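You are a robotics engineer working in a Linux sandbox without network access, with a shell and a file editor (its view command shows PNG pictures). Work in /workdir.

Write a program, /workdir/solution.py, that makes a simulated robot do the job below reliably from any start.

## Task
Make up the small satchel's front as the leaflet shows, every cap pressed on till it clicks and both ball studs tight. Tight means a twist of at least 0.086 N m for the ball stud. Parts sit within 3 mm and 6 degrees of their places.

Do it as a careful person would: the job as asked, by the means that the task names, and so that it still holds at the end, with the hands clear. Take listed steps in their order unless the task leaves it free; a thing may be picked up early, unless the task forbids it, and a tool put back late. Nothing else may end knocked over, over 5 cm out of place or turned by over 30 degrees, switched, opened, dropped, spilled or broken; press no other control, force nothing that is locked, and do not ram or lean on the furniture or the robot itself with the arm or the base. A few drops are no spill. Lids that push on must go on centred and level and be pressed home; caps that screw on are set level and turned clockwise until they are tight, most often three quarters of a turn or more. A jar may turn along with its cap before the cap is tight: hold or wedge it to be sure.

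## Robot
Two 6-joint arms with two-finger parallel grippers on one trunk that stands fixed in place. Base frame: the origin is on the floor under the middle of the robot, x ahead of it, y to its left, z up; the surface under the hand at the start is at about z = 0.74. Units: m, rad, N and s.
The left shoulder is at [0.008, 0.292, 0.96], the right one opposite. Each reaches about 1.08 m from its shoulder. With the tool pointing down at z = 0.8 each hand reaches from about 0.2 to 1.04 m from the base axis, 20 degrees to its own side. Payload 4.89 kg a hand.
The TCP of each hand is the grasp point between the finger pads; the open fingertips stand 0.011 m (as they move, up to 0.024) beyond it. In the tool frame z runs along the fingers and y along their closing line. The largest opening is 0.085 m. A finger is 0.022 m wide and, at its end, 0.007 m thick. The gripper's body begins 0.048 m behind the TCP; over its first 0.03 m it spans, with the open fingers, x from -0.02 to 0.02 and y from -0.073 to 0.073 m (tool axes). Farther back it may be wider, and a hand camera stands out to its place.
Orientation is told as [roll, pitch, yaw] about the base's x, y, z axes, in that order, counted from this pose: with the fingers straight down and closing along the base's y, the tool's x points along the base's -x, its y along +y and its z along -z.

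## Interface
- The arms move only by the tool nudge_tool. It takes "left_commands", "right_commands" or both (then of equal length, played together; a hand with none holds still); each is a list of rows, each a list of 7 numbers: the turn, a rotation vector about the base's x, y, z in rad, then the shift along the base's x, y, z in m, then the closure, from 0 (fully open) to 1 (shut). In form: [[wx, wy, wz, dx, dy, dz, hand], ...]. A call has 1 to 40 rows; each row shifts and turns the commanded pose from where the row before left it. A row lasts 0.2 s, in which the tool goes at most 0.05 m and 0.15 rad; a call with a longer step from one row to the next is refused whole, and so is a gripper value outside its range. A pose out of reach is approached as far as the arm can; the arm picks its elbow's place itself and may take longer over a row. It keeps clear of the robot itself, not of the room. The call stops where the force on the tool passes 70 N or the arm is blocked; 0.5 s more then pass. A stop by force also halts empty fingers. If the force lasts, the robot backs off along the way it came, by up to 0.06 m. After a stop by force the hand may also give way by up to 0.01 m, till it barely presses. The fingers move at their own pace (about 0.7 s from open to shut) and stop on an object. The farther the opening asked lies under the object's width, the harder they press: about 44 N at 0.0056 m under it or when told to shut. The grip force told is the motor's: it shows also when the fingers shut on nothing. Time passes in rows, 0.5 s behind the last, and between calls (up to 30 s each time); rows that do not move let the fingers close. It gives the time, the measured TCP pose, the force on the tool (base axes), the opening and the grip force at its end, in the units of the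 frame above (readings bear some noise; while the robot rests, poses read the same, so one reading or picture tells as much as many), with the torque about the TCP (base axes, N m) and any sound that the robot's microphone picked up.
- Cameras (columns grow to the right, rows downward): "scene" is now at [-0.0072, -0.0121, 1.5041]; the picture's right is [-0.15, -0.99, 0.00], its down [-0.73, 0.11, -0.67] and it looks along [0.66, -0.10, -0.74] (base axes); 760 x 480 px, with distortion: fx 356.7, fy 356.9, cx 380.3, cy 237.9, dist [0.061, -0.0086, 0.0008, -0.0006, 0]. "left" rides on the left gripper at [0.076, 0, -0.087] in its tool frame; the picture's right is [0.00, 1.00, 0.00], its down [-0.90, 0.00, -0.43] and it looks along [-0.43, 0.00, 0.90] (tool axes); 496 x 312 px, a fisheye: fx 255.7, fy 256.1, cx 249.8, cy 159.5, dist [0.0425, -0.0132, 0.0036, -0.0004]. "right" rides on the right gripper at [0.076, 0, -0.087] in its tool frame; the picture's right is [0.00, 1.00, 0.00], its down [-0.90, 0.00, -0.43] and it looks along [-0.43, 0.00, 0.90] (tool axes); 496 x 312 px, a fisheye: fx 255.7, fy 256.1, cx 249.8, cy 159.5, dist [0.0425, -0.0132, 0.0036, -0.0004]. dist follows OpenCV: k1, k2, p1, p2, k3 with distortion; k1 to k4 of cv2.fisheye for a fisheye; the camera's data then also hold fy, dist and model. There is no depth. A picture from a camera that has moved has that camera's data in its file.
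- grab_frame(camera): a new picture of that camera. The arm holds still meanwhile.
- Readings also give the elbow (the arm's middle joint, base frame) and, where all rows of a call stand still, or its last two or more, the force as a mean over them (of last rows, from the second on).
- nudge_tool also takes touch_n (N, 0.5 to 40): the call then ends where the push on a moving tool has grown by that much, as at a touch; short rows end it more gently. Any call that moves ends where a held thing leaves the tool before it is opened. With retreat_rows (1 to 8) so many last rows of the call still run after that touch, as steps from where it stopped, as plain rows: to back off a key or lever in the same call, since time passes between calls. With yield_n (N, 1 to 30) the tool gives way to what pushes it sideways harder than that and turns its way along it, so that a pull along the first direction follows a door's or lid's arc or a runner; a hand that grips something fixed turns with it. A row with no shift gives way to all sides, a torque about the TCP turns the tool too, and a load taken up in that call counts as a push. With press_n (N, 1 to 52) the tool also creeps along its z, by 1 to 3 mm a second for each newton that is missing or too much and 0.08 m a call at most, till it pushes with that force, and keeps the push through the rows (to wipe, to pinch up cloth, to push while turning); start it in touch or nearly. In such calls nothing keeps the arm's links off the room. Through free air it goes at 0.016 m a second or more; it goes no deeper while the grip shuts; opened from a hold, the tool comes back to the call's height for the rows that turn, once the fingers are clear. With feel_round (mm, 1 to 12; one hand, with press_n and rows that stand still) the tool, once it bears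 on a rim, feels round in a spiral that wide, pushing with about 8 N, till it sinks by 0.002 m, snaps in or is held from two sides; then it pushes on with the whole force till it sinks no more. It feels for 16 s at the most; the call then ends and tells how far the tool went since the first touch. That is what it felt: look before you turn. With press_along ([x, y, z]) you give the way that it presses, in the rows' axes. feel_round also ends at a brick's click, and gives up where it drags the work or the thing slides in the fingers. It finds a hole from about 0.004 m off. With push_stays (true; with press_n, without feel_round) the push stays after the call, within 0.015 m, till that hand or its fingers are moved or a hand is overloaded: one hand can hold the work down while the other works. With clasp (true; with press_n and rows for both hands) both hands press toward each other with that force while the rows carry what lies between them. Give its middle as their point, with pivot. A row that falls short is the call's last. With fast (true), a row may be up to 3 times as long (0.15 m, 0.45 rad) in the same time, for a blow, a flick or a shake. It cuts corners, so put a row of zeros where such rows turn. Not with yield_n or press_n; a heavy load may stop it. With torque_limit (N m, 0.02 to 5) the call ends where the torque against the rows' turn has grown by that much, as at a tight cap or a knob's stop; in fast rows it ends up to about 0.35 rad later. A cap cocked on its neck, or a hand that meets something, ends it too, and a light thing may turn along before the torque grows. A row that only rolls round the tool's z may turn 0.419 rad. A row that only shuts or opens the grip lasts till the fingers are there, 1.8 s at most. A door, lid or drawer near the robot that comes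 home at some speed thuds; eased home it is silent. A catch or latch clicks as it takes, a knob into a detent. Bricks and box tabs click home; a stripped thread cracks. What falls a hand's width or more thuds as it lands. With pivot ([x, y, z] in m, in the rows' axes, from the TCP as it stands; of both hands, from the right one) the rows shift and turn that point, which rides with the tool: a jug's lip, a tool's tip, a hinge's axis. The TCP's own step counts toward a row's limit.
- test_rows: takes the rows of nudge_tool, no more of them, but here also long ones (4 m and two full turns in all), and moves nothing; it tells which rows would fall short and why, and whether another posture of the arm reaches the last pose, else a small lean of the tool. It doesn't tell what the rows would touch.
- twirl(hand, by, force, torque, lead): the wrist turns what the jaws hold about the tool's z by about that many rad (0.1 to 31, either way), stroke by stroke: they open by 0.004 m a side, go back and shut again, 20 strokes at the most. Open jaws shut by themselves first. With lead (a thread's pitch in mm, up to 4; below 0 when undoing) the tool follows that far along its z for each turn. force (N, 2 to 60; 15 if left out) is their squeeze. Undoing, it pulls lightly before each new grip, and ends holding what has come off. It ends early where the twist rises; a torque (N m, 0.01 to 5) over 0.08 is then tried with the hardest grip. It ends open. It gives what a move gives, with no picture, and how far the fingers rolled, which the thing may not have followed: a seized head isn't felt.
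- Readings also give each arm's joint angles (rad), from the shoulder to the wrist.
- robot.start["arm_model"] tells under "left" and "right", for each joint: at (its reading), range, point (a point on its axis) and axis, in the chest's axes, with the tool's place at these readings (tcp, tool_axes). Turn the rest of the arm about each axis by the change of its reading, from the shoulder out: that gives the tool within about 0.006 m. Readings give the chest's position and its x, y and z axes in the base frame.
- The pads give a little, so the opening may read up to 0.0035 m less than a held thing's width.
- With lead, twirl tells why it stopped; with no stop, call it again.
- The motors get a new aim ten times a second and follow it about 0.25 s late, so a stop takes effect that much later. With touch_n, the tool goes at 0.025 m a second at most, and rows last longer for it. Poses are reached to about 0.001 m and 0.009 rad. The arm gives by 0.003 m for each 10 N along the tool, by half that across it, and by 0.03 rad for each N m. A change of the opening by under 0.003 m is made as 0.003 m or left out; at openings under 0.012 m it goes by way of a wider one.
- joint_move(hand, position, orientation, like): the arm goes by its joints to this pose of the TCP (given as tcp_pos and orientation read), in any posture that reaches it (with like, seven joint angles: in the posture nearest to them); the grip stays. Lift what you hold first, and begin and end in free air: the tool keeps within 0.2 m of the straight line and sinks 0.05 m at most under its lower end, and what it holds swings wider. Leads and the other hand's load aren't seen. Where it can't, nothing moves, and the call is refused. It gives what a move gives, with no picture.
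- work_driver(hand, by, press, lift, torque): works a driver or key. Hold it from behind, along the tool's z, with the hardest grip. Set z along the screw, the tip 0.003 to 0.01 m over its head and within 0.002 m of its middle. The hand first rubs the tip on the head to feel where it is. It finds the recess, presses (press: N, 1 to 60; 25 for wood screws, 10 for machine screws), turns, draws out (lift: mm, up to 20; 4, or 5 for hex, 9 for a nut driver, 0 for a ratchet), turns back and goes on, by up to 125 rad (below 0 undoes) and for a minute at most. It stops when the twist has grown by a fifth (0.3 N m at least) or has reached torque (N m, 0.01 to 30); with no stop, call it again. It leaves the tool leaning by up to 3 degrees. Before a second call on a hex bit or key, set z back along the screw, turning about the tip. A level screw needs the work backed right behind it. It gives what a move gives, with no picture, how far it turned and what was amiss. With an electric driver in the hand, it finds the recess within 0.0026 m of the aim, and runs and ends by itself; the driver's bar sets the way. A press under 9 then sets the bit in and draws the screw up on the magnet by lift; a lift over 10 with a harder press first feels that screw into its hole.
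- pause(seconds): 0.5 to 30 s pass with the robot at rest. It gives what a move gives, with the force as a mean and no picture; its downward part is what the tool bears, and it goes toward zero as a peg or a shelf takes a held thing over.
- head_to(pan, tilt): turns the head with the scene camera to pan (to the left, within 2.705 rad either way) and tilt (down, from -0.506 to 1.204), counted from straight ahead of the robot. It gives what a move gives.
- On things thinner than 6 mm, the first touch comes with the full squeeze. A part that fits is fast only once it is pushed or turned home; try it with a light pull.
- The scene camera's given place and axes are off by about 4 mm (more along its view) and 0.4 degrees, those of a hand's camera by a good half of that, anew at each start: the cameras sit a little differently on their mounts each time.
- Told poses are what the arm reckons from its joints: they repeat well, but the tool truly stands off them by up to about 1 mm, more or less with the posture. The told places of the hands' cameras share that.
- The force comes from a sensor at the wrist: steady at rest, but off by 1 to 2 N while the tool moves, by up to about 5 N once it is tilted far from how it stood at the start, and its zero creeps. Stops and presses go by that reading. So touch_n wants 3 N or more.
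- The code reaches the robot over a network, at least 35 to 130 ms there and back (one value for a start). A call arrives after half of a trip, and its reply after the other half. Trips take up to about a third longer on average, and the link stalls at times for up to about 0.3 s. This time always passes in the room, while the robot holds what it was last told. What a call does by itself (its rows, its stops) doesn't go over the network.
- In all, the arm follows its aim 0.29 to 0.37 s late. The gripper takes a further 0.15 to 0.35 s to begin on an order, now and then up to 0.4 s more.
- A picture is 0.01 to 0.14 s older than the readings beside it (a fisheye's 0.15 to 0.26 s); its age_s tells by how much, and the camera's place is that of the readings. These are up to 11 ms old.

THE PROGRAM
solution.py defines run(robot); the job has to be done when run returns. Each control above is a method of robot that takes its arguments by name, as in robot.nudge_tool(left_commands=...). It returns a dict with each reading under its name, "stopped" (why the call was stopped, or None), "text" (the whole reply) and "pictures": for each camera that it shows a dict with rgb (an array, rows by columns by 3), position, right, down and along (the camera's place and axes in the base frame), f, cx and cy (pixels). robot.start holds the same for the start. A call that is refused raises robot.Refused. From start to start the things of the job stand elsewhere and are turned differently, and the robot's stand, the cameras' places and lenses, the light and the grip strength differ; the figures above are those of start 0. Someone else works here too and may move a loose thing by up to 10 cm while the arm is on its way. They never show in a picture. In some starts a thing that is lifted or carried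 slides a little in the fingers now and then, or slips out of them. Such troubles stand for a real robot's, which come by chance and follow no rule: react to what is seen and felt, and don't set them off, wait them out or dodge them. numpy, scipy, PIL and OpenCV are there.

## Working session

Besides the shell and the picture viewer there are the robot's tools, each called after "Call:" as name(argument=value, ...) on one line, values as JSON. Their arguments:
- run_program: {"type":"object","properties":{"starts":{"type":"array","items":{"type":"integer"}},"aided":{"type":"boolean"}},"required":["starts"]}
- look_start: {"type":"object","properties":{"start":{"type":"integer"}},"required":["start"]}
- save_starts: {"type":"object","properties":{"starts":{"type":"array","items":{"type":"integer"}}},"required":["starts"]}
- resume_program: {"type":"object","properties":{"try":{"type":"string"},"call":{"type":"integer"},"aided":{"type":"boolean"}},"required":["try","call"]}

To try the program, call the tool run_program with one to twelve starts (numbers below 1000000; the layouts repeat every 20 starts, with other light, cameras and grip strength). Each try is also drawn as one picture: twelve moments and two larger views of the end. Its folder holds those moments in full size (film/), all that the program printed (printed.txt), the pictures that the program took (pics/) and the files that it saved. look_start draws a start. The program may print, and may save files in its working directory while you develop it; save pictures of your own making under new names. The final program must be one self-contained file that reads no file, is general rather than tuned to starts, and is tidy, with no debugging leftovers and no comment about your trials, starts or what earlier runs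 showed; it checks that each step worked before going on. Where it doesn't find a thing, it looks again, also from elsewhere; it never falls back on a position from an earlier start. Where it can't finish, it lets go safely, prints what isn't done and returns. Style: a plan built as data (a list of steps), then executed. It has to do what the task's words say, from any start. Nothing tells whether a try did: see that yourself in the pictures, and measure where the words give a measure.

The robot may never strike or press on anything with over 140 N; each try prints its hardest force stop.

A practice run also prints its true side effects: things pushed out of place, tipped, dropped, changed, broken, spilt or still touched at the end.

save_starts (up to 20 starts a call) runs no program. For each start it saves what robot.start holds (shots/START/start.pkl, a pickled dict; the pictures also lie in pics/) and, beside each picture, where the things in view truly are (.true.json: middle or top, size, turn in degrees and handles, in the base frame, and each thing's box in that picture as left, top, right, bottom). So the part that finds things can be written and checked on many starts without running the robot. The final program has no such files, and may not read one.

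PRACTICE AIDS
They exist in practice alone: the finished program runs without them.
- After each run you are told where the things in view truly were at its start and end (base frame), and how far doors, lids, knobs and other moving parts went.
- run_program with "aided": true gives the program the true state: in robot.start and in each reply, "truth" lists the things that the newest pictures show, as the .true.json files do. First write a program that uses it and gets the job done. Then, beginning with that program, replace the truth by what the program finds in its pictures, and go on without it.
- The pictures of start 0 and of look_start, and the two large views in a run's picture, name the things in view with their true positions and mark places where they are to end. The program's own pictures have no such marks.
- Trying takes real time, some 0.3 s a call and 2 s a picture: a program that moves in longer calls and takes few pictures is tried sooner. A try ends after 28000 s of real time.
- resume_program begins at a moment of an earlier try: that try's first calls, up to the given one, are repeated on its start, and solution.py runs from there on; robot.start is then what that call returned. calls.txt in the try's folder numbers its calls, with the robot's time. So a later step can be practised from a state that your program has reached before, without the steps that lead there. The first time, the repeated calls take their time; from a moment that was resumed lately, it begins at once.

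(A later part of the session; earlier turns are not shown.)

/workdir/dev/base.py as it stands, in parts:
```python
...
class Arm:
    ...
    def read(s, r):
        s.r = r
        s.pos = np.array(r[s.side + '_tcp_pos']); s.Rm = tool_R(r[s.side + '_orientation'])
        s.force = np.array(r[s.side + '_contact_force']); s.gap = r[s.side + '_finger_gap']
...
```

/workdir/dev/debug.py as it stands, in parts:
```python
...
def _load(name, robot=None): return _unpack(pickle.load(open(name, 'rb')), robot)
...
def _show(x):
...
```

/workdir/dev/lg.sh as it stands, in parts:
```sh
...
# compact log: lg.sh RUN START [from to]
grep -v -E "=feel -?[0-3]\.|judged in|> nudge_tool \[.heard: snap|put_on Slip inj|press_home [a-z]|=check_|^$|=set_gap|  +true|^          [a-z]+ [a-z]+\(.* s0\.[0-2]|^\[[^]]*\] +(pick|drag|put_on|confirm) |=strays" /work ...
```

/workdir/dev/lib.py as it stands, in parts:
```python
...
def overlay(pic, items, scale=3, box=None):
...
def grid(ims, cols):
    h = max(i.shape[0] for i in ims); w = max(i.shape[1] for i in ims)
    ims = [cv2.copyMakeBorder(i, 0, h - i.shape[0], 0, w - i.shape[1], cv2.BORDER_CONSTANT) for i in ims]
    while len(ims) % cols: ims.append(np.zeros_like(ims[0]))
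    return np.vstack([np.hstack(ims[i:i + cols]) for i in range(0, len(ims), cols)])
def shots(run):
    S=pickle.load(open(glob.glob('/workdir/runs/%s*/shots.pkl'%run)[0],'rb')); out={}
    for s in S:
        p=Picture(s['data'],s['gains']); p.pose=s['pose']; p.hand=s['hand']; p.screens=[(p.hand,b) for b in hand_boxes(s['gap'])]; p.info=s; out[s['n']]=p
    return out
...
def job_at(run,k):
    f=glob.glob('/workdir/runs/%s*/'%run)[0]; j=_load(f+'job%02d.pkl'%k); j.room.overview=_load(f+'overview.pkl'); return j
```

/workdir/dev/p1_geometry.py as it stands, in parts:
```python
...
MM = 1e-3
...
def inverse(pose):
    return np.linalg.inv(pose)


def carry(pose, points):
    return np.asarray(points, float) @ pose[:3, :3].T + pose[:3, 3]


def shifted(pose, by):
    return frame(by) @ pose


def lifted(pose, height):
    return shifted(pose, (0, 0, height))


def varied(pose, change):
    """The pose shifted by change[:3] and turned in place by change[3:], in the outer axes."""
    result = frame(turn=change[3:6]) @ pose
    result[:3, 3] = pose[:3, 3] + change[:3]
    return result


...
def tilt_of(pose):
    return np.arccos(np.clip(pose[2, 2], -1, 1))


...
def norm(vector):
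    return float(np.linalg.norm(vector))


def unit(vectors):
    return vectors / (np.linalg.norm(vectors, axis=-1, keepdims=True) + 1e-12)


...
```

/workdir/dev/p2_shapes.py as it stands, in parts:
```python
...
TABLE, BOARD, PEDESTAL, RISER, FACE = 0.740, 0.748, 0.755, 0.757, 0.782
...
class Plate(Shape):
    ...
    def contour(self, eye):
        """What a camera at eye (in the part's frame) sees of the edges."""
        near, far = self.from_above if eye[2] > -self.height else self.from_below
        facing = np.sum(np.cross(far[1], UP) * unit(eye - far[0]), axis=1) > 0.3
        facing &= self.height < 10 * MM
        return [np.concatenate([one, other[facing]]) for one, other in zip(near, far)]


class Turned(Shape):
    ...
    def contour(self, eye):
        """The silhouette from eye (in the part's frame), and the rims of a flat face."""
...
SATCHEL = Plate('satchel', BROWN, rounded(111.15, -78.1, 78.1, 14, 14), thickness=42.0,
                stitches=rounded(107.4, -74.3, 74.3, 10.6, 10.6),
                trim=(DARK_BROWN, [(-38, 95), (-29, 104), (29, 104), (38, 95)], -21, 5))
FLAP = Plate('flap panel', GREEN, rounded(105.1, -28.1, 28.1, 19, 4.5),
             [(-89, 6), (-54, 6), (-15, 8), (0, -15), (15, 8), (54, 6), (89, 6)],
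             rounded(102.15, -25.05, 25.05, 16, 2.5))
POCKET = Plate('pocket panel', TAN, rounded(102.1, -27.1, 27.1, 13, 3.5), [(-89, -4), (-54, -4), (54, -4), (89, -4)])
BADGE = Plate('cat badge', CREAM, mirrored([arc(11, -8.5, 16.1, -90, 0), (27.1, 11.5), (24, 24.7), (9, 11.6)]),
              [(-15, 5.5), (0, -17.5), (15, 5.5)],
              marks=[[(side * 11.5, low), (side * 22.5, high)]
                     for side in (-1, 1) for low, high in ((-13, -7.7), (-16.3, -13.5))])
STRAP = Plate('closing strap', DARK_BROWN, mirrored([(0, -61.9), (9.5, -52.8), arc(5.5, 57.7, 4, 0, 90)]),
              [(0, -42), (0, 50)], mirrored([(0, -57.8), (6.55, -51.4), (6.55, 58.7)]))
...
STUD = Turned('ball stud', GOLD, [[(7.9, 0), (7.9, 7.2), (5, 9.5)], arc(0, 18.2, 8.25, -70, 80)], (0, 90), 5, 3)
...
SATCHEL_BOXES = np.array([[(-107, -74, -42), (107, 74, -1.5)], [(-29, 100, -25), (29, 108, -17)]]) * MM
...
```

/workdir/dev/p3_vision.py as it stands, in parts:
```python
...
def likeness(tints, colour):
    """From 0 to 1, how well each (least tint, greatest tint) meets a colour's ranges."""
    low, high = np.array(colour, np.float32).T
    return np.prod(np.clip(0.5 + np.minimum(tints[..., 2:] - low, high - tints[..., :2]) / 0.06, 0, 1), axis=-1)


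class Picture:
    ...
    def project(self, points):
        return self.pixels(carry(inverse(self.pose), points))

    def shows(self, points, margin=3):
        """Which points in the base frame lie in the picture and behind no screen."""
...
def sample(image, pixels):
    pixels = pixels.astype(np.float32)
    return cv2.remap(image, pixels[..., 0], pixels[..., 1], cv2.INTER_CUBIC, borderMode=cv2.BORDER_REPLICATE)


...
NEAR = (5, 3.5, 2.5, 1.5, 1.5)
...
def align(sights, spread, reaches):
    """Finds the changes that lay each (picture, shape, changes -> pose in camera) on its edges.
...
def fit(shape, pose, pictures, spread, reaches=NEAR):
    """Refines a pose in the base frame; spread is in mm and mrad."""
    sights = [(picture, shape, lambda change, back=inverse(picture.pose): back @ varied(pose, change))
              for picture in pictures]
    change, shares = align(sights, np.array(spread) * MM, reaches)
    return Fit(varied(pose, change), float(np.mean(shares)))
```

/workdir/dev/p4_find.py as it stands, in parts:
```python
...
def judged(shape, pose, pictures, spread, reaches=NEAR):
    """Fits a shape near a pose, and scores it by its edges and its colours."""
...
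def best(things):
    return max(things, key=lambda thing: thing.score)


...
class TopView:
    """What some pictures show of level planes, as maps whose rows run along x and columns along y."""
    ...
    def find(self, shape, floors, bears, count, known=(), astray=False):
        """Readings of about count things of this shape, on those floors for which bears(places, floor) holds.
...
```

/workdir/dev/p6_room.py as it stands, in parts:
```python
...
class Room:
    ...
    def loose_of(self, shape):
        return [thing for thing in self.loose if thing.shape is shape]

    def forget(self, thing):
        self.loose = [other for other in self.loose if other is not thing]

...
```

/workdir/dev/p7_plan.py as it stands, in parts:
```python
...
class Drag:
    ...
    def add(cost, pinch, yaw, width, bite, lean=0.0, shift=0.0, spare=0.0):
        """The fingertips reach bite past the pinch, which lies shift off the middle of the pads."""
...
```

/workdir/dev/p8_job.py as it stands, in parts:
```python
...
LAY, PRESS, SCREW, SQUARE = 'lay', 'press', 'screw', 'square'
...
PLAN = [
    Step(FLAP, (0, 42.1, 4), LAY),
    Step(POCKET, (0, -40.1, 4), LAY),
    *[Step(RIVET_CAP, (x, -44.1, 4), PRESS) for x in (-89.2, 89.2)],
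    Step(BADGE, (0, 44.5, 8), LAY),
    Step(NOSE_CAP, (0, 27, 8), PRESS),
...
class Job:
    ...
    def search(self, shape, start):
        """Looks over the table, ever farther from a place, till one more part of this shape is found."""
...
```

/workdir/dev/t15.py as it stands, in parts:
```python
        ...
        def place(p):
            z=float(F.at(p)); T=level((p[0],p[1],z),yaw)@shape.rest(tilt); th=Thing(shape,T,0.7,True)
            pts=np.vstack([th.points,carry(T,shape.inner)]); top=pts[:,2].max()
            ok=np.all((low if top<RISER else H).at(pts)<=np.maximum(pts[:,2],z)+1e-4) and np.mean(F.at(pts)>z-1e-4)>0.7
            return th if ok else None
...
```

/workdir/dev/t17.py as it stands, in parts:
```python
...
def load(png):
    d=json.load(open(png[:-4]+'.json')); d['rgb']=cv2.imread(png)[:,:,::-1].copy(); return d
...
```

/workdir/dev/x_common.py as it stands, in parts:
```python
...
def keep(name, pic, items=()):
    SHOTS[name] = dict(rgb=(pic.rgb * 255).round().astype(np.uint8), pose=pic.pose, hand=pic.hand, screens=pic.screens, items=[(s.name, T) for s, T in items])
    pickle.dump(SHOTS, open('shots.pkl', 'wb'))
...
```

View /tmp/a.png

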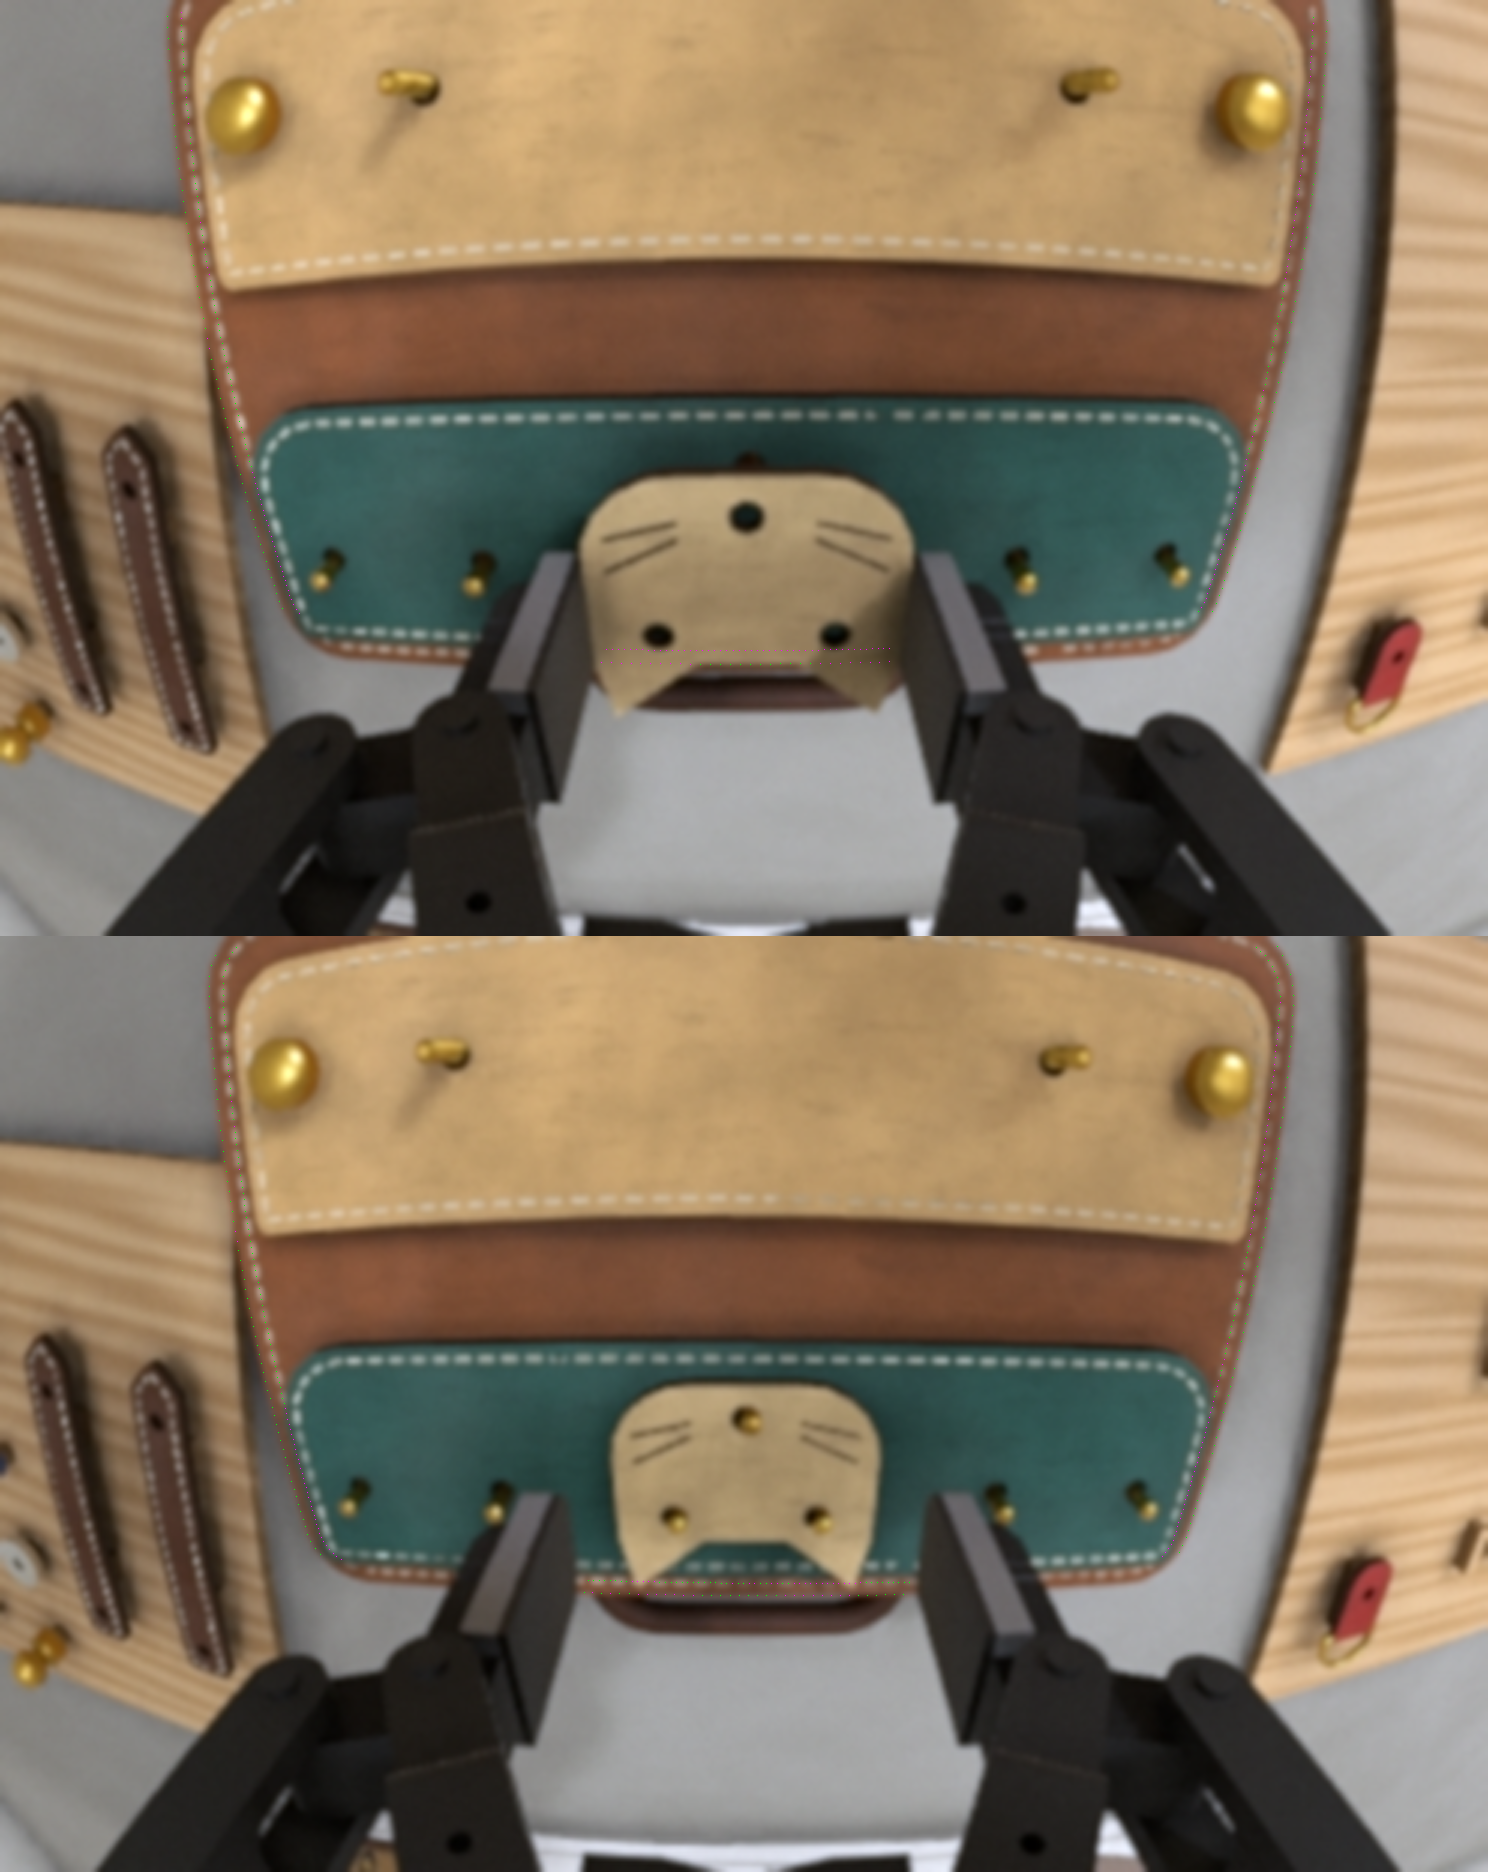

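```bash
cd /workdir; export OMP_NUM_THREADS=1 OPENBLAS_NUM_THREADS=1; cat > dev/t26.py <<'EOF'
exec(open('/workdir/dev/lib.py').read())
import re
def cfit(pose,pics,riders,reaches=NEAR,spread=[2,2,.3,0,0,10]):
    sights=[(p,sh,lambda c,back=inverse(p.pose),seat=seat: back@varied(pose,c)@seat) for sh,seat in [(SATCHEL,np.eye(4)),*riders] for p in pics]
    c,sh=align(sights,np.array(spread)*MM,reaches); return varied(pose,c),sh[0],np.mean(sh)
rows=[]
for d in sorted(glob.glob('/workdir/runs/029_start*')):
    run=os.path.basename(d); S=shots(run); k=None; seen=set(); prev=''
    for l in open(d+'/log.txt'):
        m=re.search(r'====== (\d+)',l)
        if m: k=int(m[1]); room=_load(d+'/job%02d.pkl'%k).room
        if '=check_satchel True' in l and k and k>1:
            n=int(re.search(r' p(\d+)\]',l)[1]); loaded='check_load' in prev
            if (k,loaded) not in seen and PLAN[k].action!=SQUARE:
                seen.add((k,loaded)); p=S[n]; sat=room.satchel; st=PLAN[k]
                p.screens+=[(sat,b) for b in SATCHEL_BOXES]
                if loaded: p.screens.append((lifted(sat@st.seat,{LAY:.02,PRESS:.011,SCREW:.013}[st.action]),st.shape.box+[[-2*MM],[2*MM]]))
                panels=[(s,t) for s,t in room.fitted if s in (FLAP,POCKET)]; out=[]
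                for riders in ([],panels):
                    res=[cfit(shifted(sat,sat[:3,1]*dy),[p],riders) for dy in (0,-.0025,.0025)]
                    out+=[*(inverse(sat)@res[0][0]@st.seat)[:2,3]*1e3-st.place[:2],res[0][1],res[0][2],max(norm(r[0][:2,3]-res[0][0][:2,3]) for r in res)*1e3]
                rows.append([int(run[-2:]),k,loaded,*out])
        prev=l
    print(run,end=' ',flush=True)
np.save('/tmp/rows.npy',np.array(rows))
EOF
timeout 560 python3 dev/t26.py; python3 - <<'EOF'
import numpy as np
np.set_printoptions(precision=2,suppress=True,linewidth=200)
R=np.load('/tmp/rows.npy'); print(len(R))
for name,o in (('alone',3),('panels',8)):
    print(name,'rms',np.sqrt((R[:,o:o+2]**2).mean(0)),'max',abs(R[:,o:o+2]).max(0),'share min',R[:,o+2].min(),R[:,o+3].min(),'ambiguous>1mm',(R[:,o+4]>1).sum())
for k in np.unique(R[:,1]):
    for l in (1,0):
        r=R[(R[:,1]==k)&(R[:,2]==l)]
        print(int(k),l,'diff mean',(r[:,8:10]-r[:,3:5]).mean(0),'sd',(r[:,8:10]-r[:,3:5]).std(0),'amb',(r[:,7]>1).sum(),(r[:,12]>1).sum(),end=' | ')
    print()
EOF
```

```text
029_start46 029_start47 029_start48 029_start49 029_start50 029_start51 029_start52 029_start53 029_start54 029_start55 029_start56 029_start57 431
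alone rms [0.61 0.56] max [2.31 2.83] share min 0.3382009304335673 0.3382009304335673 ambiguous>1mm 324
panels rms [0.62 0.64] max [2.44 2.68] share min 0.1959602744087522 0.24024125958586331 ambiguous>1mm 313
2 1 diff mean [ 0.03 -0.12] sd [0.1  0.22] amb 12 5 | 2 0 diff mean [0.04 0.04] sd [0.11 0.19] amb 11 5 | 
3 1 diff mean [0.06 0.04] sd [0.15 0.2 ] amb 11 9 | 3 0 diff mean [0.02 0.03] sd [0.11 0.08] amb 11 6 | 
4 1 diff mean [-0.01  0.23] sd [0.15 0.82] amb 9 11 | 4 0 diff mean [ 0.14 -0.27] sd [0.41 0.81] amb 9 11 | 
5 1 diff mean [-0.07 -0.31] sd [0.32 0.49] amb 8 12 | 5 0 diff mean [ 0.03 -0.37] sd [0.14 0.54] amb 8 10 | 
6 1 diff mean [ 0.03 -0.39] sd [0.29 0.53] amb 9 10 | 6 0 diff mean [-0.01 -0.47] sd [0.28 0.39] amb 7 9 | 
7 1 diff mean [ 0.31 -0.47] sd [0.49 0.28] amb 7 9 | 7 0 diff mean [ 0.15 -0.4 ] sd [0.43 0.28] amb 3 6 | 
8 1 diff mean [-0.04  0.02] sd [0.1  0.02] amb 10 8 | 8 0 diff mean [-0.02  0.05] sd [0.05 0.13] amb 11 6 | 
9 1 diff mean [0.04 0.03] sd [0.11 0.05] amb 12 9 | 9 0 diff mean [0.01 0.03] sd [0.02 0.03] amb 12 10 | 
10 1 diff mean [ 0.06 -0.6 ] sd [0.12 0.67] amb 6 11 | 10 0 diff mean [-0.04 -0.44] sd [0.36 0.65] amb 6 10 | 
11 1 diff mean [-0.02 -0.58] sd [0.12 0.63] amb 9 11 | 11 0 diff mean [-0.02 -0.64] sd [0.1  0.43] amb 8 11 | 
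12 1 diff mean [ 0.02 -0.67] sd [0.13 0.46] amb 7 11 | 12 0 diff mean [ 0.04 -0.48] sd [0.11 0.43] amb 6 8 | 
13 1 diff mean [ 0.04 -0.48] sd [0.08 0.3 ] amb 9 10 | 13 0 diff mean [ 0.05 -0.49] sd [0.09 0.34] amb 8 8 | 
15 1 diff mean [ 0.06 -0.27] sd [0.11 0.63] amb 10 11 | 15 0 diff mean [ 0.11 -0.34] sd [0.14 0.54] amb 8 9 | 
17 1 diff mean [ 0.04 -0.43] sd [0.17 0.39] amb 11 12 | 17 0 diff mean [ 0.09 -0.58] sd [0.12 0.32] amb 8 5 | 
18 1 diff mean [-0.06  0.06] sd [0.11 0.16] amb 10 5 | 18 0 diff mean [-0.05  0.07] sd [0.12 0.16] amb 8 4 | 
19 1 diff mean [-0.    0.05] sd [0.03 0.05] amb 10 8 | 19 0 diff mean [0.   0.06] sd [0.03 0.06] amb 10 7 | 
20 1 diff mean [0.   0.06] sd [0.02 0.04] amb 11 12 | 20 0 diff mean [-0.02  0.  ] sd [0.04 0.17] amb 9 5 | 
21 1 diff mean [0.   0.05] sd [0.04 0.04] amb 9 8 | 21 0 diff mean [0.03 0.04] sd [0.06 0.04] amb 11 11 | 
```

```bash
cd /workdir; export OMP_NUM_THREADS=1 OPENBLAS_NUM_THREADS=1; cat > dev/t26.py <<'EOF'
exec(open('/workdir/dev/lib.py').read())
import re
def cfit(pose,pics,riders,reaches=NEAR,spread=[2,2,.3,0,0,10]):
    sights=[(p,sh,lambda c,back=inverse(p.pose),seat=seat: back@varied(pose,c)@seat) for sh,seat in [(SATCHEL,np.eye(4)),*riders] for p in pics]
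    c,sh=align(sights,np.array(spread)*MM,reaches); return varied(pose,c),sh[0],np.mean(sh)
def cases(pat='029'):
  for d in sorted(glob.glob('/workdir/runs/%s_start*'%pat)):
    run=os.path.basename(d); S=shots(run); k=None; seen=set(); prev=''
    for l in open(d+'/log.txt'):
        m=re.search(r'====== (\d+)',l)
        if m: k=int(m[1]); room=_load(d+'/job%02d.pkl'%k).room
        if '=check_satchel True' in l and k is not None:
            n=int(re.search(r' p(\d+)\]',l)[1]); loaded='check_load' in prev
            if (k,loaded) not in seen and PLAN[k].action!=SQUARE:
                seen.add((k,loaded)); p=S[n]; sat=room.satchel; st=PLAN[k]
                p.screens+=[(sat,b) for b in SATCHEL_BOXES]
                if loaded: p.screens.append((lifted(sat@st.seat,{LAY:.02,PRESS:.011,SCREW:.013}[st.action]),st.shape.box+[[-2*MM],[2*MM]]))
                yield int(run[-2:]),k,loaded,p,room,st
        prev=l
if __name__=='__main__':
    rows=[]
    for n,k,loaded,p,room,st in cases():
        if loaded or st.action!=PRESS: continue
        sat=room.satchel; panels=[(s,t) for s,t in room.fitted if s in (FLAP,POCKET)]; out=[]
        a=cfit(sat,[p],[])[0]; b=cfit(sat,[p],panels)[0]; c=cfit(sat,[p],[(s,t) for s,t in room.fitted if s in (FLAP,POCKET,BADGE,STRAP)])[0]
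        cap=fit(st.shape,b@st.seat,[p],[2,2,0.05,0,0,0]).pose
        rows.append([n,k,*np.concatenate([(inverse(x@st.seat)@cap)[:2,3]*1e3 for x in (a,b,c)])])
    R=np.array(rows)
    for k in np.unique(R[:,1]): r=R[R[:,1]==k]; print(int(k),'mean',r[:,2:].mean(0),'sd',r[:,2:].std(0))
    print('rms',np.sqrt((R[:,2:]**2).mean(0)),'max',abs(R[:,2:]).max(0))
EOF
timeout 560 python3 dev/t26.py
```

```text
2 mean [-0.08 -0.   -0.12 -0.04 -0.12 -0.04] sd [0.13 0.12 0.11 0.21 0.11 0.21]
3 mean [ 0.16  0.01  0.14 -0.02  0.14 -0.02] sd [0.12 0.1  0.16 0.11 0.16 0.11]
5 mean [ 0.01  0.28 -0.02  0.65 -0.02  0.48] sd [0.23 0.27 0.32 0.56 0.31 0.62]
6 mean [-0.02  0.5  -0.01  0.97  0.03  0.93] sd [0.14 0.22 0.3  0.46 0.4  0.45]
7 mean [ 0.12  0.35 -0.03  0.74  0.09  0.56] sd [0.65 0.18 0.71 0.35 0.95 0.34]
12 mean [-0.01  0.67 -0.05  1.14 -0.29  0.8 ] sd [0.37 0.28 0.42 0.48 0.6  0.57]
13 mean [0.12 0.74 0.07 1.24 0.04 1.1 ] sd [0.36 0.35 0.4  0.46 0.7  0.46]
15 mean [ 0.09  0.92 -0.02  1.25 -0.2   1.16] sd [0.5  0.95 0.49 0.98 0.77 1.23]
17 mean [ 0.02  0.71 -0.07  1.29  0.03  1.09] sd [0.2  0.3  0.14 0.3  0.51 0.46]
rms [0.36 0.68 0.39 1.06 0.59 0.99] max [1.4  2.78 1.67 2.94 1.82 3.38]
```

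```bash
cd /workdir; export OMP_NUM_THREADS=1 OPENBLAS_NUM_THREADS=1; cat > /tmp/v.py <<'EOF'
exec(open('/workdir/dev/lib.py').read())
S=shots('029_start49'); j=job_at('029_start49',20); room=j.room
P=[S[n] for n in (72,73,74)]
for p in P: p.screens+=[(room.satchel,b) for b in SATCHEL_BOXES]
t=[t for t in room.loose_of(STUD) if t.resting_tilt==0][0]; room.forget(t)
v=TopView(P,t.middle,0.065+STUD.reach)
f=v.find(STUD,np.arange(TABLE,FACE+0.016,0.007),lambda p,f:slice(None),2,room.loose,True)
for x in f: print(_show(x))
a=judged(STUD,t.pose,P,[3,3,2.5,0,0,0]); print('seed',_show(a)); b=best(f)
print([ '%.2f'%judged(STUD,a.pose,[p],[3,3,.5,0,0,0]).score for p in P],[_show(judged(STUD,a.pose,[p],[3,3,.05,0,0,0])) for p in P])
cv2.imwrite('/tmp/a.png',grid([overlay(p,[(STUD,x.pose)],6,(70,70)) for x in (a,b) for p in P],3))
EOF
python3 /tmp/v.py;  f(){ awk "/====== $2 /{f=1} /====== $3 /{f=0} f" runs/029_start$1/log.txt | cut -c1-200; }; f 51 20 22 | grep -B12 -A8 "!! pick" | cut -c1-200; grep -B6 -A3 "fell short" runs/029_start53/log.txt | cut -c1-200
```

```text
ball stud(827.8 -405.0 795.7 y0.0 t0.0) s0.24
ball stud(833.9 -394.5 741.5 y0.0 t0.0) s0.28
ball stud(831.8 -396.5 755.4 y0.0 t0.0) s0.44
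ball stud(811.4 -364.3 794.8 y0.0 t0.0) s0.06
ball stud(827.8 -405.0 795.7 y0.0 t0.0) s0.24
ball stud(833.8 -399.6 752.8 y-2.6 t10.1) s0.46
ball stud(842.1 -411.6 755.8 y118.9 t90.0) s0.16
ball stud(819.5 -383.4 773.1 y-47.5 t90.0) s0.26
ball stud(842.1 -411.1 752.6 y119.8 t90.0) s0.15
ball stud(845.0 -383.3 783.0 y-138.6 t90.0) s0.08
ball stud(841.8 -407.9 744.3 y121.8 t47.2) s0.28
ball stud(819.5 -383.4 773.1 y-47.5 t90.0) s0.26
seed ball stud(831.8 -396.5 755.4 y0.0 t0.0) s0.45
['0.47', '0.44', '0.53'] ['ball stud(832.0 -397.1 755.4 y0.0 t0.0) s0.47', 'ball stud(832.1 -396.7 755.4 y0.0 t0.0) s0.44', 'ball stud(831.5 -396.6 755.4 y0.0 t0.0) s0.53']
[ 346  672.3 p71]  ====== 20 screw the ball stud at (-54.1, -44.1) mm cpu 111 real 1326
[ 346  672.3 p71]  inspect ball stud(832.0 -366.8 756.2 y-19.3 t90.0) s0.47
[ 352  680.8 p74]   =strays cpu 120
          ball stud(852.8 -373.4 756.2 y163.1 t90.0) s0.53
[ 352  680.8 p74]  inspect ball stud(823.1 -352.0 756.2 y90.2 t90.0) s0.36
[ 358  695.8 p77]   =strays cpu 136
          ball stud(824.0 -331.5 754.0 y-95.0 t49.3) s0.41
[ 358  695.8 p77]  =choose Move right ball stud(824.0 -331.5 754.0 y-95.0 t49.3) s0.41 c14.9 hand(822.4 -336.2 783.6 y71.1 t10.7) -> (541.1 -39.9 763.1 y30.0 t60.0) STAGE lean -30 part(524.5 -49.5 740
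[ 358  695.8 p77]  pick Move right ball stud(824.0 -331.5 754.0 y-95.0 t49.3) s0.41 c14.9 hand(822.4 -336.2 783.6 y71.1 t10.7) -> (541.1 -39.9 763.1 y30.0 t60.0) STAGE lean -30 part(524.5 -49.5 740.0 
[ 360  715.8 p78]   judged in spotted ball stud(823.2 -331.3 754.1 y-93.2 t49.3) s0.35 col 0.92 d [-0.8   0.1   0.07  0.    0.   30.79]
[ 362  719.6 p78]   =feel 0.4 xy [-0.17 -0.07] F[0.1 0.4 0.6] (4,)
[ 363  721.2 p78]   =set_gap asked 10.5 gap 9.6 grip 5 F[-0.5  1.6  7.3]
[ 363  721.2 p78]  !! pick Trouble the fingers did not get round the ball stud
[ 364  723.6 p78]  =set_gap asked 15.6 gap 16.1 grip 0 F[-0.8 -0.3  0.4]
[ 365  725.4 p78]  search ball stud [ 823.05 -335.87  787.39]
[ 371  732.8 p81]   =strays cpu 157
          ball stud(821.0 -352.4 755.9 y15.4 t83.8) s0.46
[ 371  732.8 p81]   inspect ball stud(821.0 -352.4 755.9 y15.4 t83.8) s0.46
[ 377  758.3 p84]    =strays cpu 173
          ball stud(821.0 -352.1 755.9 y87.1 t85.0) s0.52
[ 377  758.3 p84]  =choose Move right ball stud(852.8 -373.4 756.2 y163.1 t90.0) s0.53 c27.8 hand(848.9 -372.2 775.3 y-16.9 t0.0) -> (533.7 -49.5 767.3 y-0.0 t0.0) STAGE lean 0 part(537.7 -49.5 748.2 
[ 328  641.3 p64]   =feel 2.6 xy [ 0.56 -0.12] F[0.4 0.6 0.4] (4,)
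[ 329  643.4 p64]  =set_gap asked 19.7 gap 19.6 grip 0 F[ 0.5  0.4 -0.5]
[ 330  645.0 p64]  press_home rivet cap(849.5 -1.5 790.0 y1.4 t0.0) s1.00
[ 337  656.5 p64]   =feel 2.0 xy [-0.4   0.69] F[ 1.4 -0.1  2.7] ()
[ 338  659.9 p64]       > nudge_tool ['heard: snap']  {}
[ 338  659.9 p64]   =feel 12.3 xy [0.1 0.2] F[-2.9 -2.5 23.1] (22, 0.0012)
[ 339  661.2 p64]  !! press_home Blocked the right arm fell short of its goal
[ 340  662.7 p64]  =set_gap asked 36.0 gap 35.9 grip 0 F[ 0.2  0.1 -0.5]
[ 341  663.9 p64]  search rivet cap [849.54  -2.12 831.21]
[ 347  676.1 p67]   =strays cpu 114
```

View /tmp/a.png

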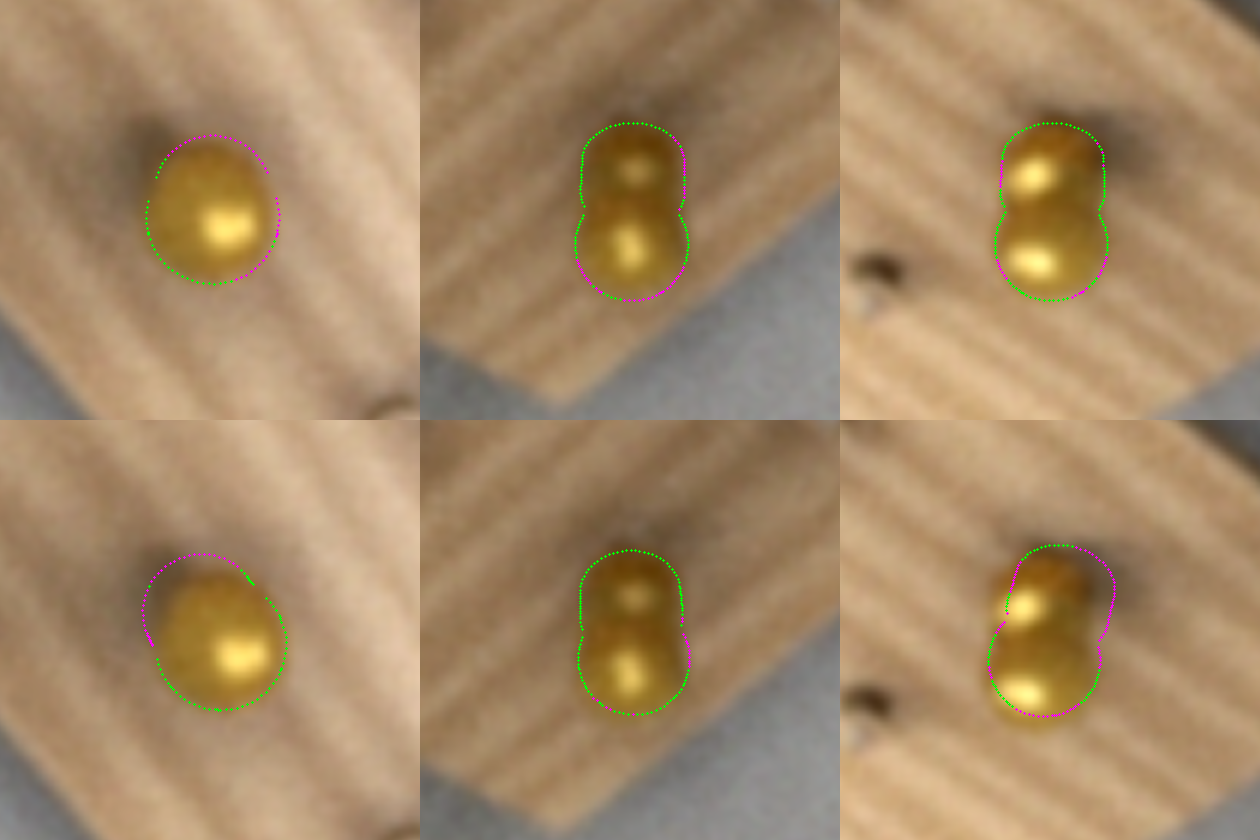

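```bash
cd /workdir; export OMP_NUM_THREADS=1 OPENBLAS_NUM_THREADS=1; cat > dev/t27.py <<'EOF'
exec(open('/workdir/dev/lib.py').read())
import re
def sil(thing,pictures,d=1.5*MM):
    out=[]
    for p in pictures:
        eye=carry(inverse(thing.pose),p.pose[:3,3]); pts,dirs,kinds=thing.shape.contour(eye)
        nrm=unit(np.cross(dirs,eye-pts)); a,b=(carry(thing.pose,pts+s*d*nrm) for s in (1,-1)); seen=p.shows(carry(thing.pose,pts))
        la,lb=(likeness(sample(p.tint,p.project(x)[None])[0],thing.shape.colour) for x in (a,b)); out+=list(abs(la-lb)[seen])
    return np.mean(out or [0])
def inspections(pat,name='ball stud'):
  for d in sorted(glob.glob('/workdir/runs/%s'%pat)):
    run=os.path.basename(d); S=None; k=None
    for l in open(d+'/log.txt'):
        m=re.search(r'====== (\d+)',l)
        if m: k=int(m[1])
        m=re.search(r' p(\d+)\] +inspect %s\(([-\d.]+) ([-\d.]+) ([-\d.]+) y([-\d.]+) t([-\d.]+)'%name,l)
        if m:
            S=S or shots(run); room=_load(d+'/job%02d.pkl'%k).room; n=int(m[1]); P=[S[n+i] for i in (1,2,3) if n+i in S]
            for p in P: p.screens=p.screens[:7]+[(room.satchel,b) for b in SATCHEL_BOXES]
            yield run,n,room,P,np.array([float(m[i]) for i in (2,3,4)])*MM
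if __name__=='__main__':
    res=[]
    for run,n,room,P,c in inspections(sys.argv[1]):
        if c[1]>-0.25: continue
        v=TopView(P,c,0.05); f=v.find(STUD,[747e-3,754e-3],lambda p,f:slice(None),2,[],True)
        f=[t for t in f if t.score>0.25]; f.sort(key=lambda t:-t.score); keep=[]
        for t in f:
            if not any(norm(t.pose-o.pose)<0.05 and norm(t.middle-o.middle)<0.001 for o in keep): keep.append(t)
        print(run[-2:],n,' | '.join('(%.0f %.0f %.0f t%.0f) %.2f/%.2f'%(*t.middle*1e3,np.degrees(tilt_of(t.pose)),t.score,sil(t,P)) for t in keep[:5]),flush=True)
EOF
timeout 570 python3 dev/t27.py '029_start*'
```

```text
46 71 (702 -467 757 t90) 0.54/0.91 | (703 -466 753 t42) 0.41/0.73 | (706 -465 752 t0) 0.29/0.55 | (698 -470 751 t43) 0.26/0.53
46 74 (664 -417 769 t0) 0.64/1.00 | (667 -421 758 t90) 0.26/0.47
47 72 (798 -402 768 t0) 0.61/1.00
47 75 (812 -347 755 t90) 0.56/0.91 | (813 -348 752 t34) 0.48/0.69
48 119 (717 -393 768 t0) 0.57/1.00 | (722 -394 758 t90) 0.25/0.51 | (719 -398 758 t90) 0.25/0.54
48 122 (717 -392 769 t0) 0.63/0.97 | (722 -348 769 t0) 0.58/0.99 | (721 -353 760 t90) 0.29/0.51 | (720 -353 758 t90) 0.25/0.49
49 71 (833 -397 766 t8) 0.47/0.76 | (833 -397 766 t9) 0.46/0.70 | (832 -397 768 t0) 0.45/0.99 | (833 -395 760 t0) 0.33/0.41 | (835 -401 753 t47) 0.29/0.31
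49 74 (813 -336 757 t90) 0.50/0.92 | (814 -338 753 t36) 0.47/0.71 | (809 -333 754 t21) 0.32/0.42
50 108 (781 -336 768 t0) 0.68/0.97 | (771 -380 768 t0) 0.63/1.00 | (786 -336 757 t90) 0.29/0.40
50 111 (770 -380 768 t0) 0.64/0.99
51 71 (840 -370 756 t90) 0.53/0.91 | (822 -338 757 t90) 0.47/0.95 | (843 -371 756 t90) 0.43/0.80 | (823 -342 752 t49) 0.32/0.77 | (820 -338 757 t90) 0.28/0.53
51 74 (840 -370 756 t90) 0.51/0.89 | (843 -370 757 t90) 0.48/0.87 | (822 -339 756 t90) 0.45/0.86 | (835 -366 752 t27) 0.31/0.36 | (821 -345 756 t0) 0.28/0.35
51 81 (840 -370 756 t90) 0.51/0.90 | (821 -339 757 t90) 0.50/0.86 | (844 -371 756 t90) 0.46/0.84 | (821 -337 753 t31) 0.36/0.51 | (835 -370 751 t15) 0.33/0.38
52 71 (877 -378 768 t0) 0.67/1.00
52 74 (879 -333 768 t0) 0.75/0.98 | (880 -334 762 t0) 0.33/0.62 | (884 -334 759 t90) 0.32/0.50
53 76 (865 -325 757 t90) 0.57/0.89 | (866 -326 753 t36) 0.49/0.68 | (837 -273 748 t24) 0.37/0.47 | (866 -327 756 t0) 0.25/0.35
53 79 (841 -271 756 t90) 0.61/0.84 | (838 -273 751 t22) 0.44/0.52 | (845 -267 755 t0) 0.26/0.42
54 71 (622 -518 768 t0) 0.68/0.95 | (635 -474 768 t0) 0.64/0.95 | (635 -479 758 t90) 0.29/0.45 | (638 -471 757 t90) 0.26/0.40
54 74 (622 -517 768 t0) 0.73/1.00
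55 71 (797 -332 768 t0) 0.72/1.00 | (802 -332 759 t90) 0.34/0.52 | (797 -333 763 t0) 0.32/0.59
55 74 (798 -377 769 t0) 0.65/1.00
56 89 (815 -448 768 t0) 0.71/1.00 | (820 -446 758 t90) 0.27/0.41
56 92 (815 -448 769 t0) 0.70/0.98 | (798 -490 756 t90) 0.63/0.88
57 72 (782 -420 756 t90) 0.59/0.94 | (779 -416 751 t9) 0.36/0.42 | (786 -426 752 t20) 0.36/0.64
57 75 (796 -360 756 t90) 0.58/0.93 | (799 -358 752 t37) 0.53/0.66 | (795 -364 755 t28) 0.32/0.45 | (797 -357 756 t0) 0.27/0.38
```

```bash
cd /workdir; for s in 48 56; do echo == $s; grep -E "======|!! (put_on|pick|set_down)|=choose|left the tool|thud|inspect [a-z]|search" runs/029_start$s/log.txt | awk '/======/{h=$0; next} {L[n++]=h"\n"$0; if(h!=ph){buf=h"\n"; ph=h; show=0}; if(/!!|left the/ && !show){printf "%s", buf; show=1} if(show) print; else buf=buf $0 "\n"}' | sed -e 's/\.[0-9] / /g; s/\.[0-9])/)/g; s/  */ /g; s/ cpu.*//' | cut -c1-210; done
```

```text
== 48
[ 28 83 p13] ====== 0 lay the flap panel at (0, 42) mm
[ 28 83 p13] =choose Move right flap panel(561 228 761 y-74 t0) s0.53 c0 hand(561 228 776 y-74 t0) -> (621 -62 801 y-90 t0) final
[ 35 117 p14] > nudge_tool [] stopped in row 11 (right hand): the held thing left the tool; the commanded pose is now the measured one {}
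[ 35 117 p14] !! put_on Trouble a part slipped from the right hand
[ 37 120 p14] search flap panel [606.69 9.44 840.39]
[ 43 127 p17] inspect flap panel(589 97 782 y-82 t12) s0.57
[ 49 152 p20] =choose Move right flap panel(589 97 782 y-81 t13) s0.61 c0 hand(587 99 796 y-81 t13) -> (621 -62 801 y-90 t0) final
[ 83 222 p27] ====== 2 press the rivet cap at (-89.2, -44) mm
[ 83 222 p27] =choose Move right rivet cap(543 -329 755 y0 t0) s0.58 c0 hand(543 -329 780 y0 t0) -> (534 26 811 y-0 t0) final
[ 91 239 p28] > nudge_tool [] stopped in row 6 (right hand): the held thing left the tool; the commanded pose is now the measured one {}
[ 91 239 p28] !! put_on Trouble a part slipped from the right hand
[ 93 241 p28] search rivet cap [ 541 -261.22 839.94]
[ 99 249 p31] inspect rivet cap(539 -281 748 y0 t0) s0.51
[ 105 263 p34] =choose Move right rivet cap(540 -281 748 y0 t0) s0.64 c0 hand(540 -281 773 y0 t0) -> (534 26 811 y-0 t0) final
[ 154 344 p43] ====== 5 press the nose cap at (0, 27) mm
[ 154 344 p43] =choose Move right nose cap(622 -428 755 y0 t0) s0.52 c3 hand(622 -429 781 y-75 t12) -> (606 -61 816 y-0 t12) final
[ 162 361 p44] > nudge_tool ['heard: thud'] stopped in row 11 (right hand): the held thing left the tool; the commanded pose is now the measured one {}
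[ 162 361 p44] !! put_on Trouble a part slipped from the right hand
[ 164 363 p44] search nose cap [ 612.68 -206.98 840.47]
[ 170 370 p47] inspect nose cap(618 -268 755 y0 t0) s0.53
[ 176 382 p50] =choose Move right nose cap(619 -268 748 y-0 t0) s0.64 c5 hand(619 -264 773 y90 t0) -> (609 -61 815 y-0 t0) final
[ 273 537 p65] ====== 10 lay the ring tab at (-89.2, 48) mm
[ 273 537 p65] =choose Move right ring tab(673 178 761 y-74 t0) s0.63 c1 hand(678 180 780 y16 t0) -> (633 27 809 y-0 t0) final
[ 282 553 p66] > nudge_tool [] stopped in row 2 (right hand): the held thing left the tool; the commanded pose is now the measured one {}
[ 282 553 p66] !! put_on Trouble a part slipped from the right hand
[ 284 555 p66] search ring tab [635 27.49 829.53]
[ 290 563 p69] inspect ring tab(697 -10 740 y22 t180) s0.51
[ 296 576 p72] =choose Drag right ring tab(697 -9 740 y22 t180) s0.62 c1 hand(696 -6 768 y-0 t0) way [ 34 -20.25 0. ]
[ 311 607 p77] inspect ring tab(732 -29 740 y22 t180) s0.62
[ 317 614 p80] =choose Move right ring tab(719 -19 740 y21 t180) s0.73 c32 hand(721 -24 766 y111 t30) -> (364 -26 770 y120 t80) STAGE lean -30 part(377 -50 774 y-150 t70)
[ 331 642 p81] inspect ring tab(377 -50 774 y-150 t70) s1.00
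[ 337 652 p84] =choose Move right ring tab(361 -23 744 y-154 t3) s0.51 c3 hand(365 -34 760 y25 t3) -> (639 26 806 y89 t0) final
[ 343 668 p85] !! pick Trouble the fingers did not get round the ring tab
[ 345 672 p85] search ring tab [367.45 -33.22 763.36]
[ 351 679 p88] inspect ring tab(364 -26 744 y-155 t0) s0.50
[ 357 692 p91] =choose Move right ring tab(365 -25 744 y-155 t0) s0.71 c2 hand(367 -30 764 y-65 t0) -> (633 26 810 y-0 t0) final
[ 564 1195 p128] ====== 21 screw the ball stud at (54.1, -44) mm
[ 564 1195 p128] =choose Move right ball stud(716 -393 755 y0 t0) s0.57 c11 hand(709 -389 780 y-30 t6) -> (369 -49 765 y-0 t6) STAGE lean -6 part(377 -49 740 y30 t0)
[ 576 1223 p129] inspect ball stud(377 -49 740 y30 t0) s1.00
[ 582 1231 p132] =choose Move right ball stud(377 -50 740 y-0 t0) s0.77 c0 hand(377 -50 766 y-0 t0) -> (534 -116 820 y-0 t0) final
[ 590 1246 p133] > nudge_tool [] stopped in row 9 (right hand): the held thing left the tool; the commanded pose is now the measured one {}
[ 590 1246 p133] !! put_on Trouble a part slipped from the right hand
[ 592 1249 p133] search ball stud [ 528.38 -112.77 839.71]
[ 598 1256 p136] inspect ball stud(457 -86 748 y-129 t90) s0.54
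[ 604 1272 p139] =choose Move right ball stud(456 -86 748 y-127 t90) s0.62 c13 hand(442 -105 767 y52 t30) -> (394 -59 763 y-30 t60) STAGE lean -30 part(377 -49 740 y150 t0)
[ 616 1302 p140] inspect ball stud(377 -49 740 y150 t0) s1.00
[ 622 1310 p143] =choose Move right ball stud(375 -50 740 y-0 t0) s0.70 c0 hand(375 -50 766 y-0 t0) -> (534 -116 820 y-0 t0) final
== 56
[ 28 86 p13] ====== 0 lay the flap panel at (0, 42) mm
[ 28 86 p13] =choose Move right flap panel(731 122 761 y-78 t0) s0.69 c0 hand(731 122 776 y-78 t0) -> (761 -152 801 y-93 t0) final
[ 35 120 p14] > nudge_tool [] stopped in row 12 (right hand): the held thing left the tool; the commanded pose is now the measured one {}
[ 35 120 p14] !! put_on Trouble a part slipped from the right hand
[ 37 123 p14] search flap panel [ 761.85 -152.06 839.54]
[ 43 131 p17] inspect flap panel(754 -131 799 y-91 t0) s0.74
[ 49 147 p20] =choose Move right flap panel(754 -131 799 y-91 t0) s0.75 c0 hand(754 -131 814 y88 t0) -> (761 -152 801 y86 t0) final
[ 239 491 p55] ====== 11 lay the ring tab at (89.2, 48) mm
[ 239 491 p55] =choose Move left ring tab(807 217 761 y-78 t0) s0.73 c6 hand(810 217 783 y11 t30) -> (765 -244 812 y-4 t30) final
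[ 248 507 p57] !! put_on Trouble the ring tab is not in the fingers as it was
[ 249 510 p57] > nudge_tool [] stopped in row 11 (left hand): the held thing left the tool; the commanded pose is now the measured one {}
[ 249 510 p57] !! set_down Trouble a part slipped from the left hand
[ 251 513 p57] search ring tab [520.97 -49 839.78]
[ 257 521 p60] inspect ring tab(538 -65 744 y13 t0) s0.56
[ 263 534 p63] =choose Move right ring tab(538 -65 744 y13 t0) s0.69 c3 hand(537 -59 764 y103 t0) -> (767 -244 810 y-4 t0) final
```

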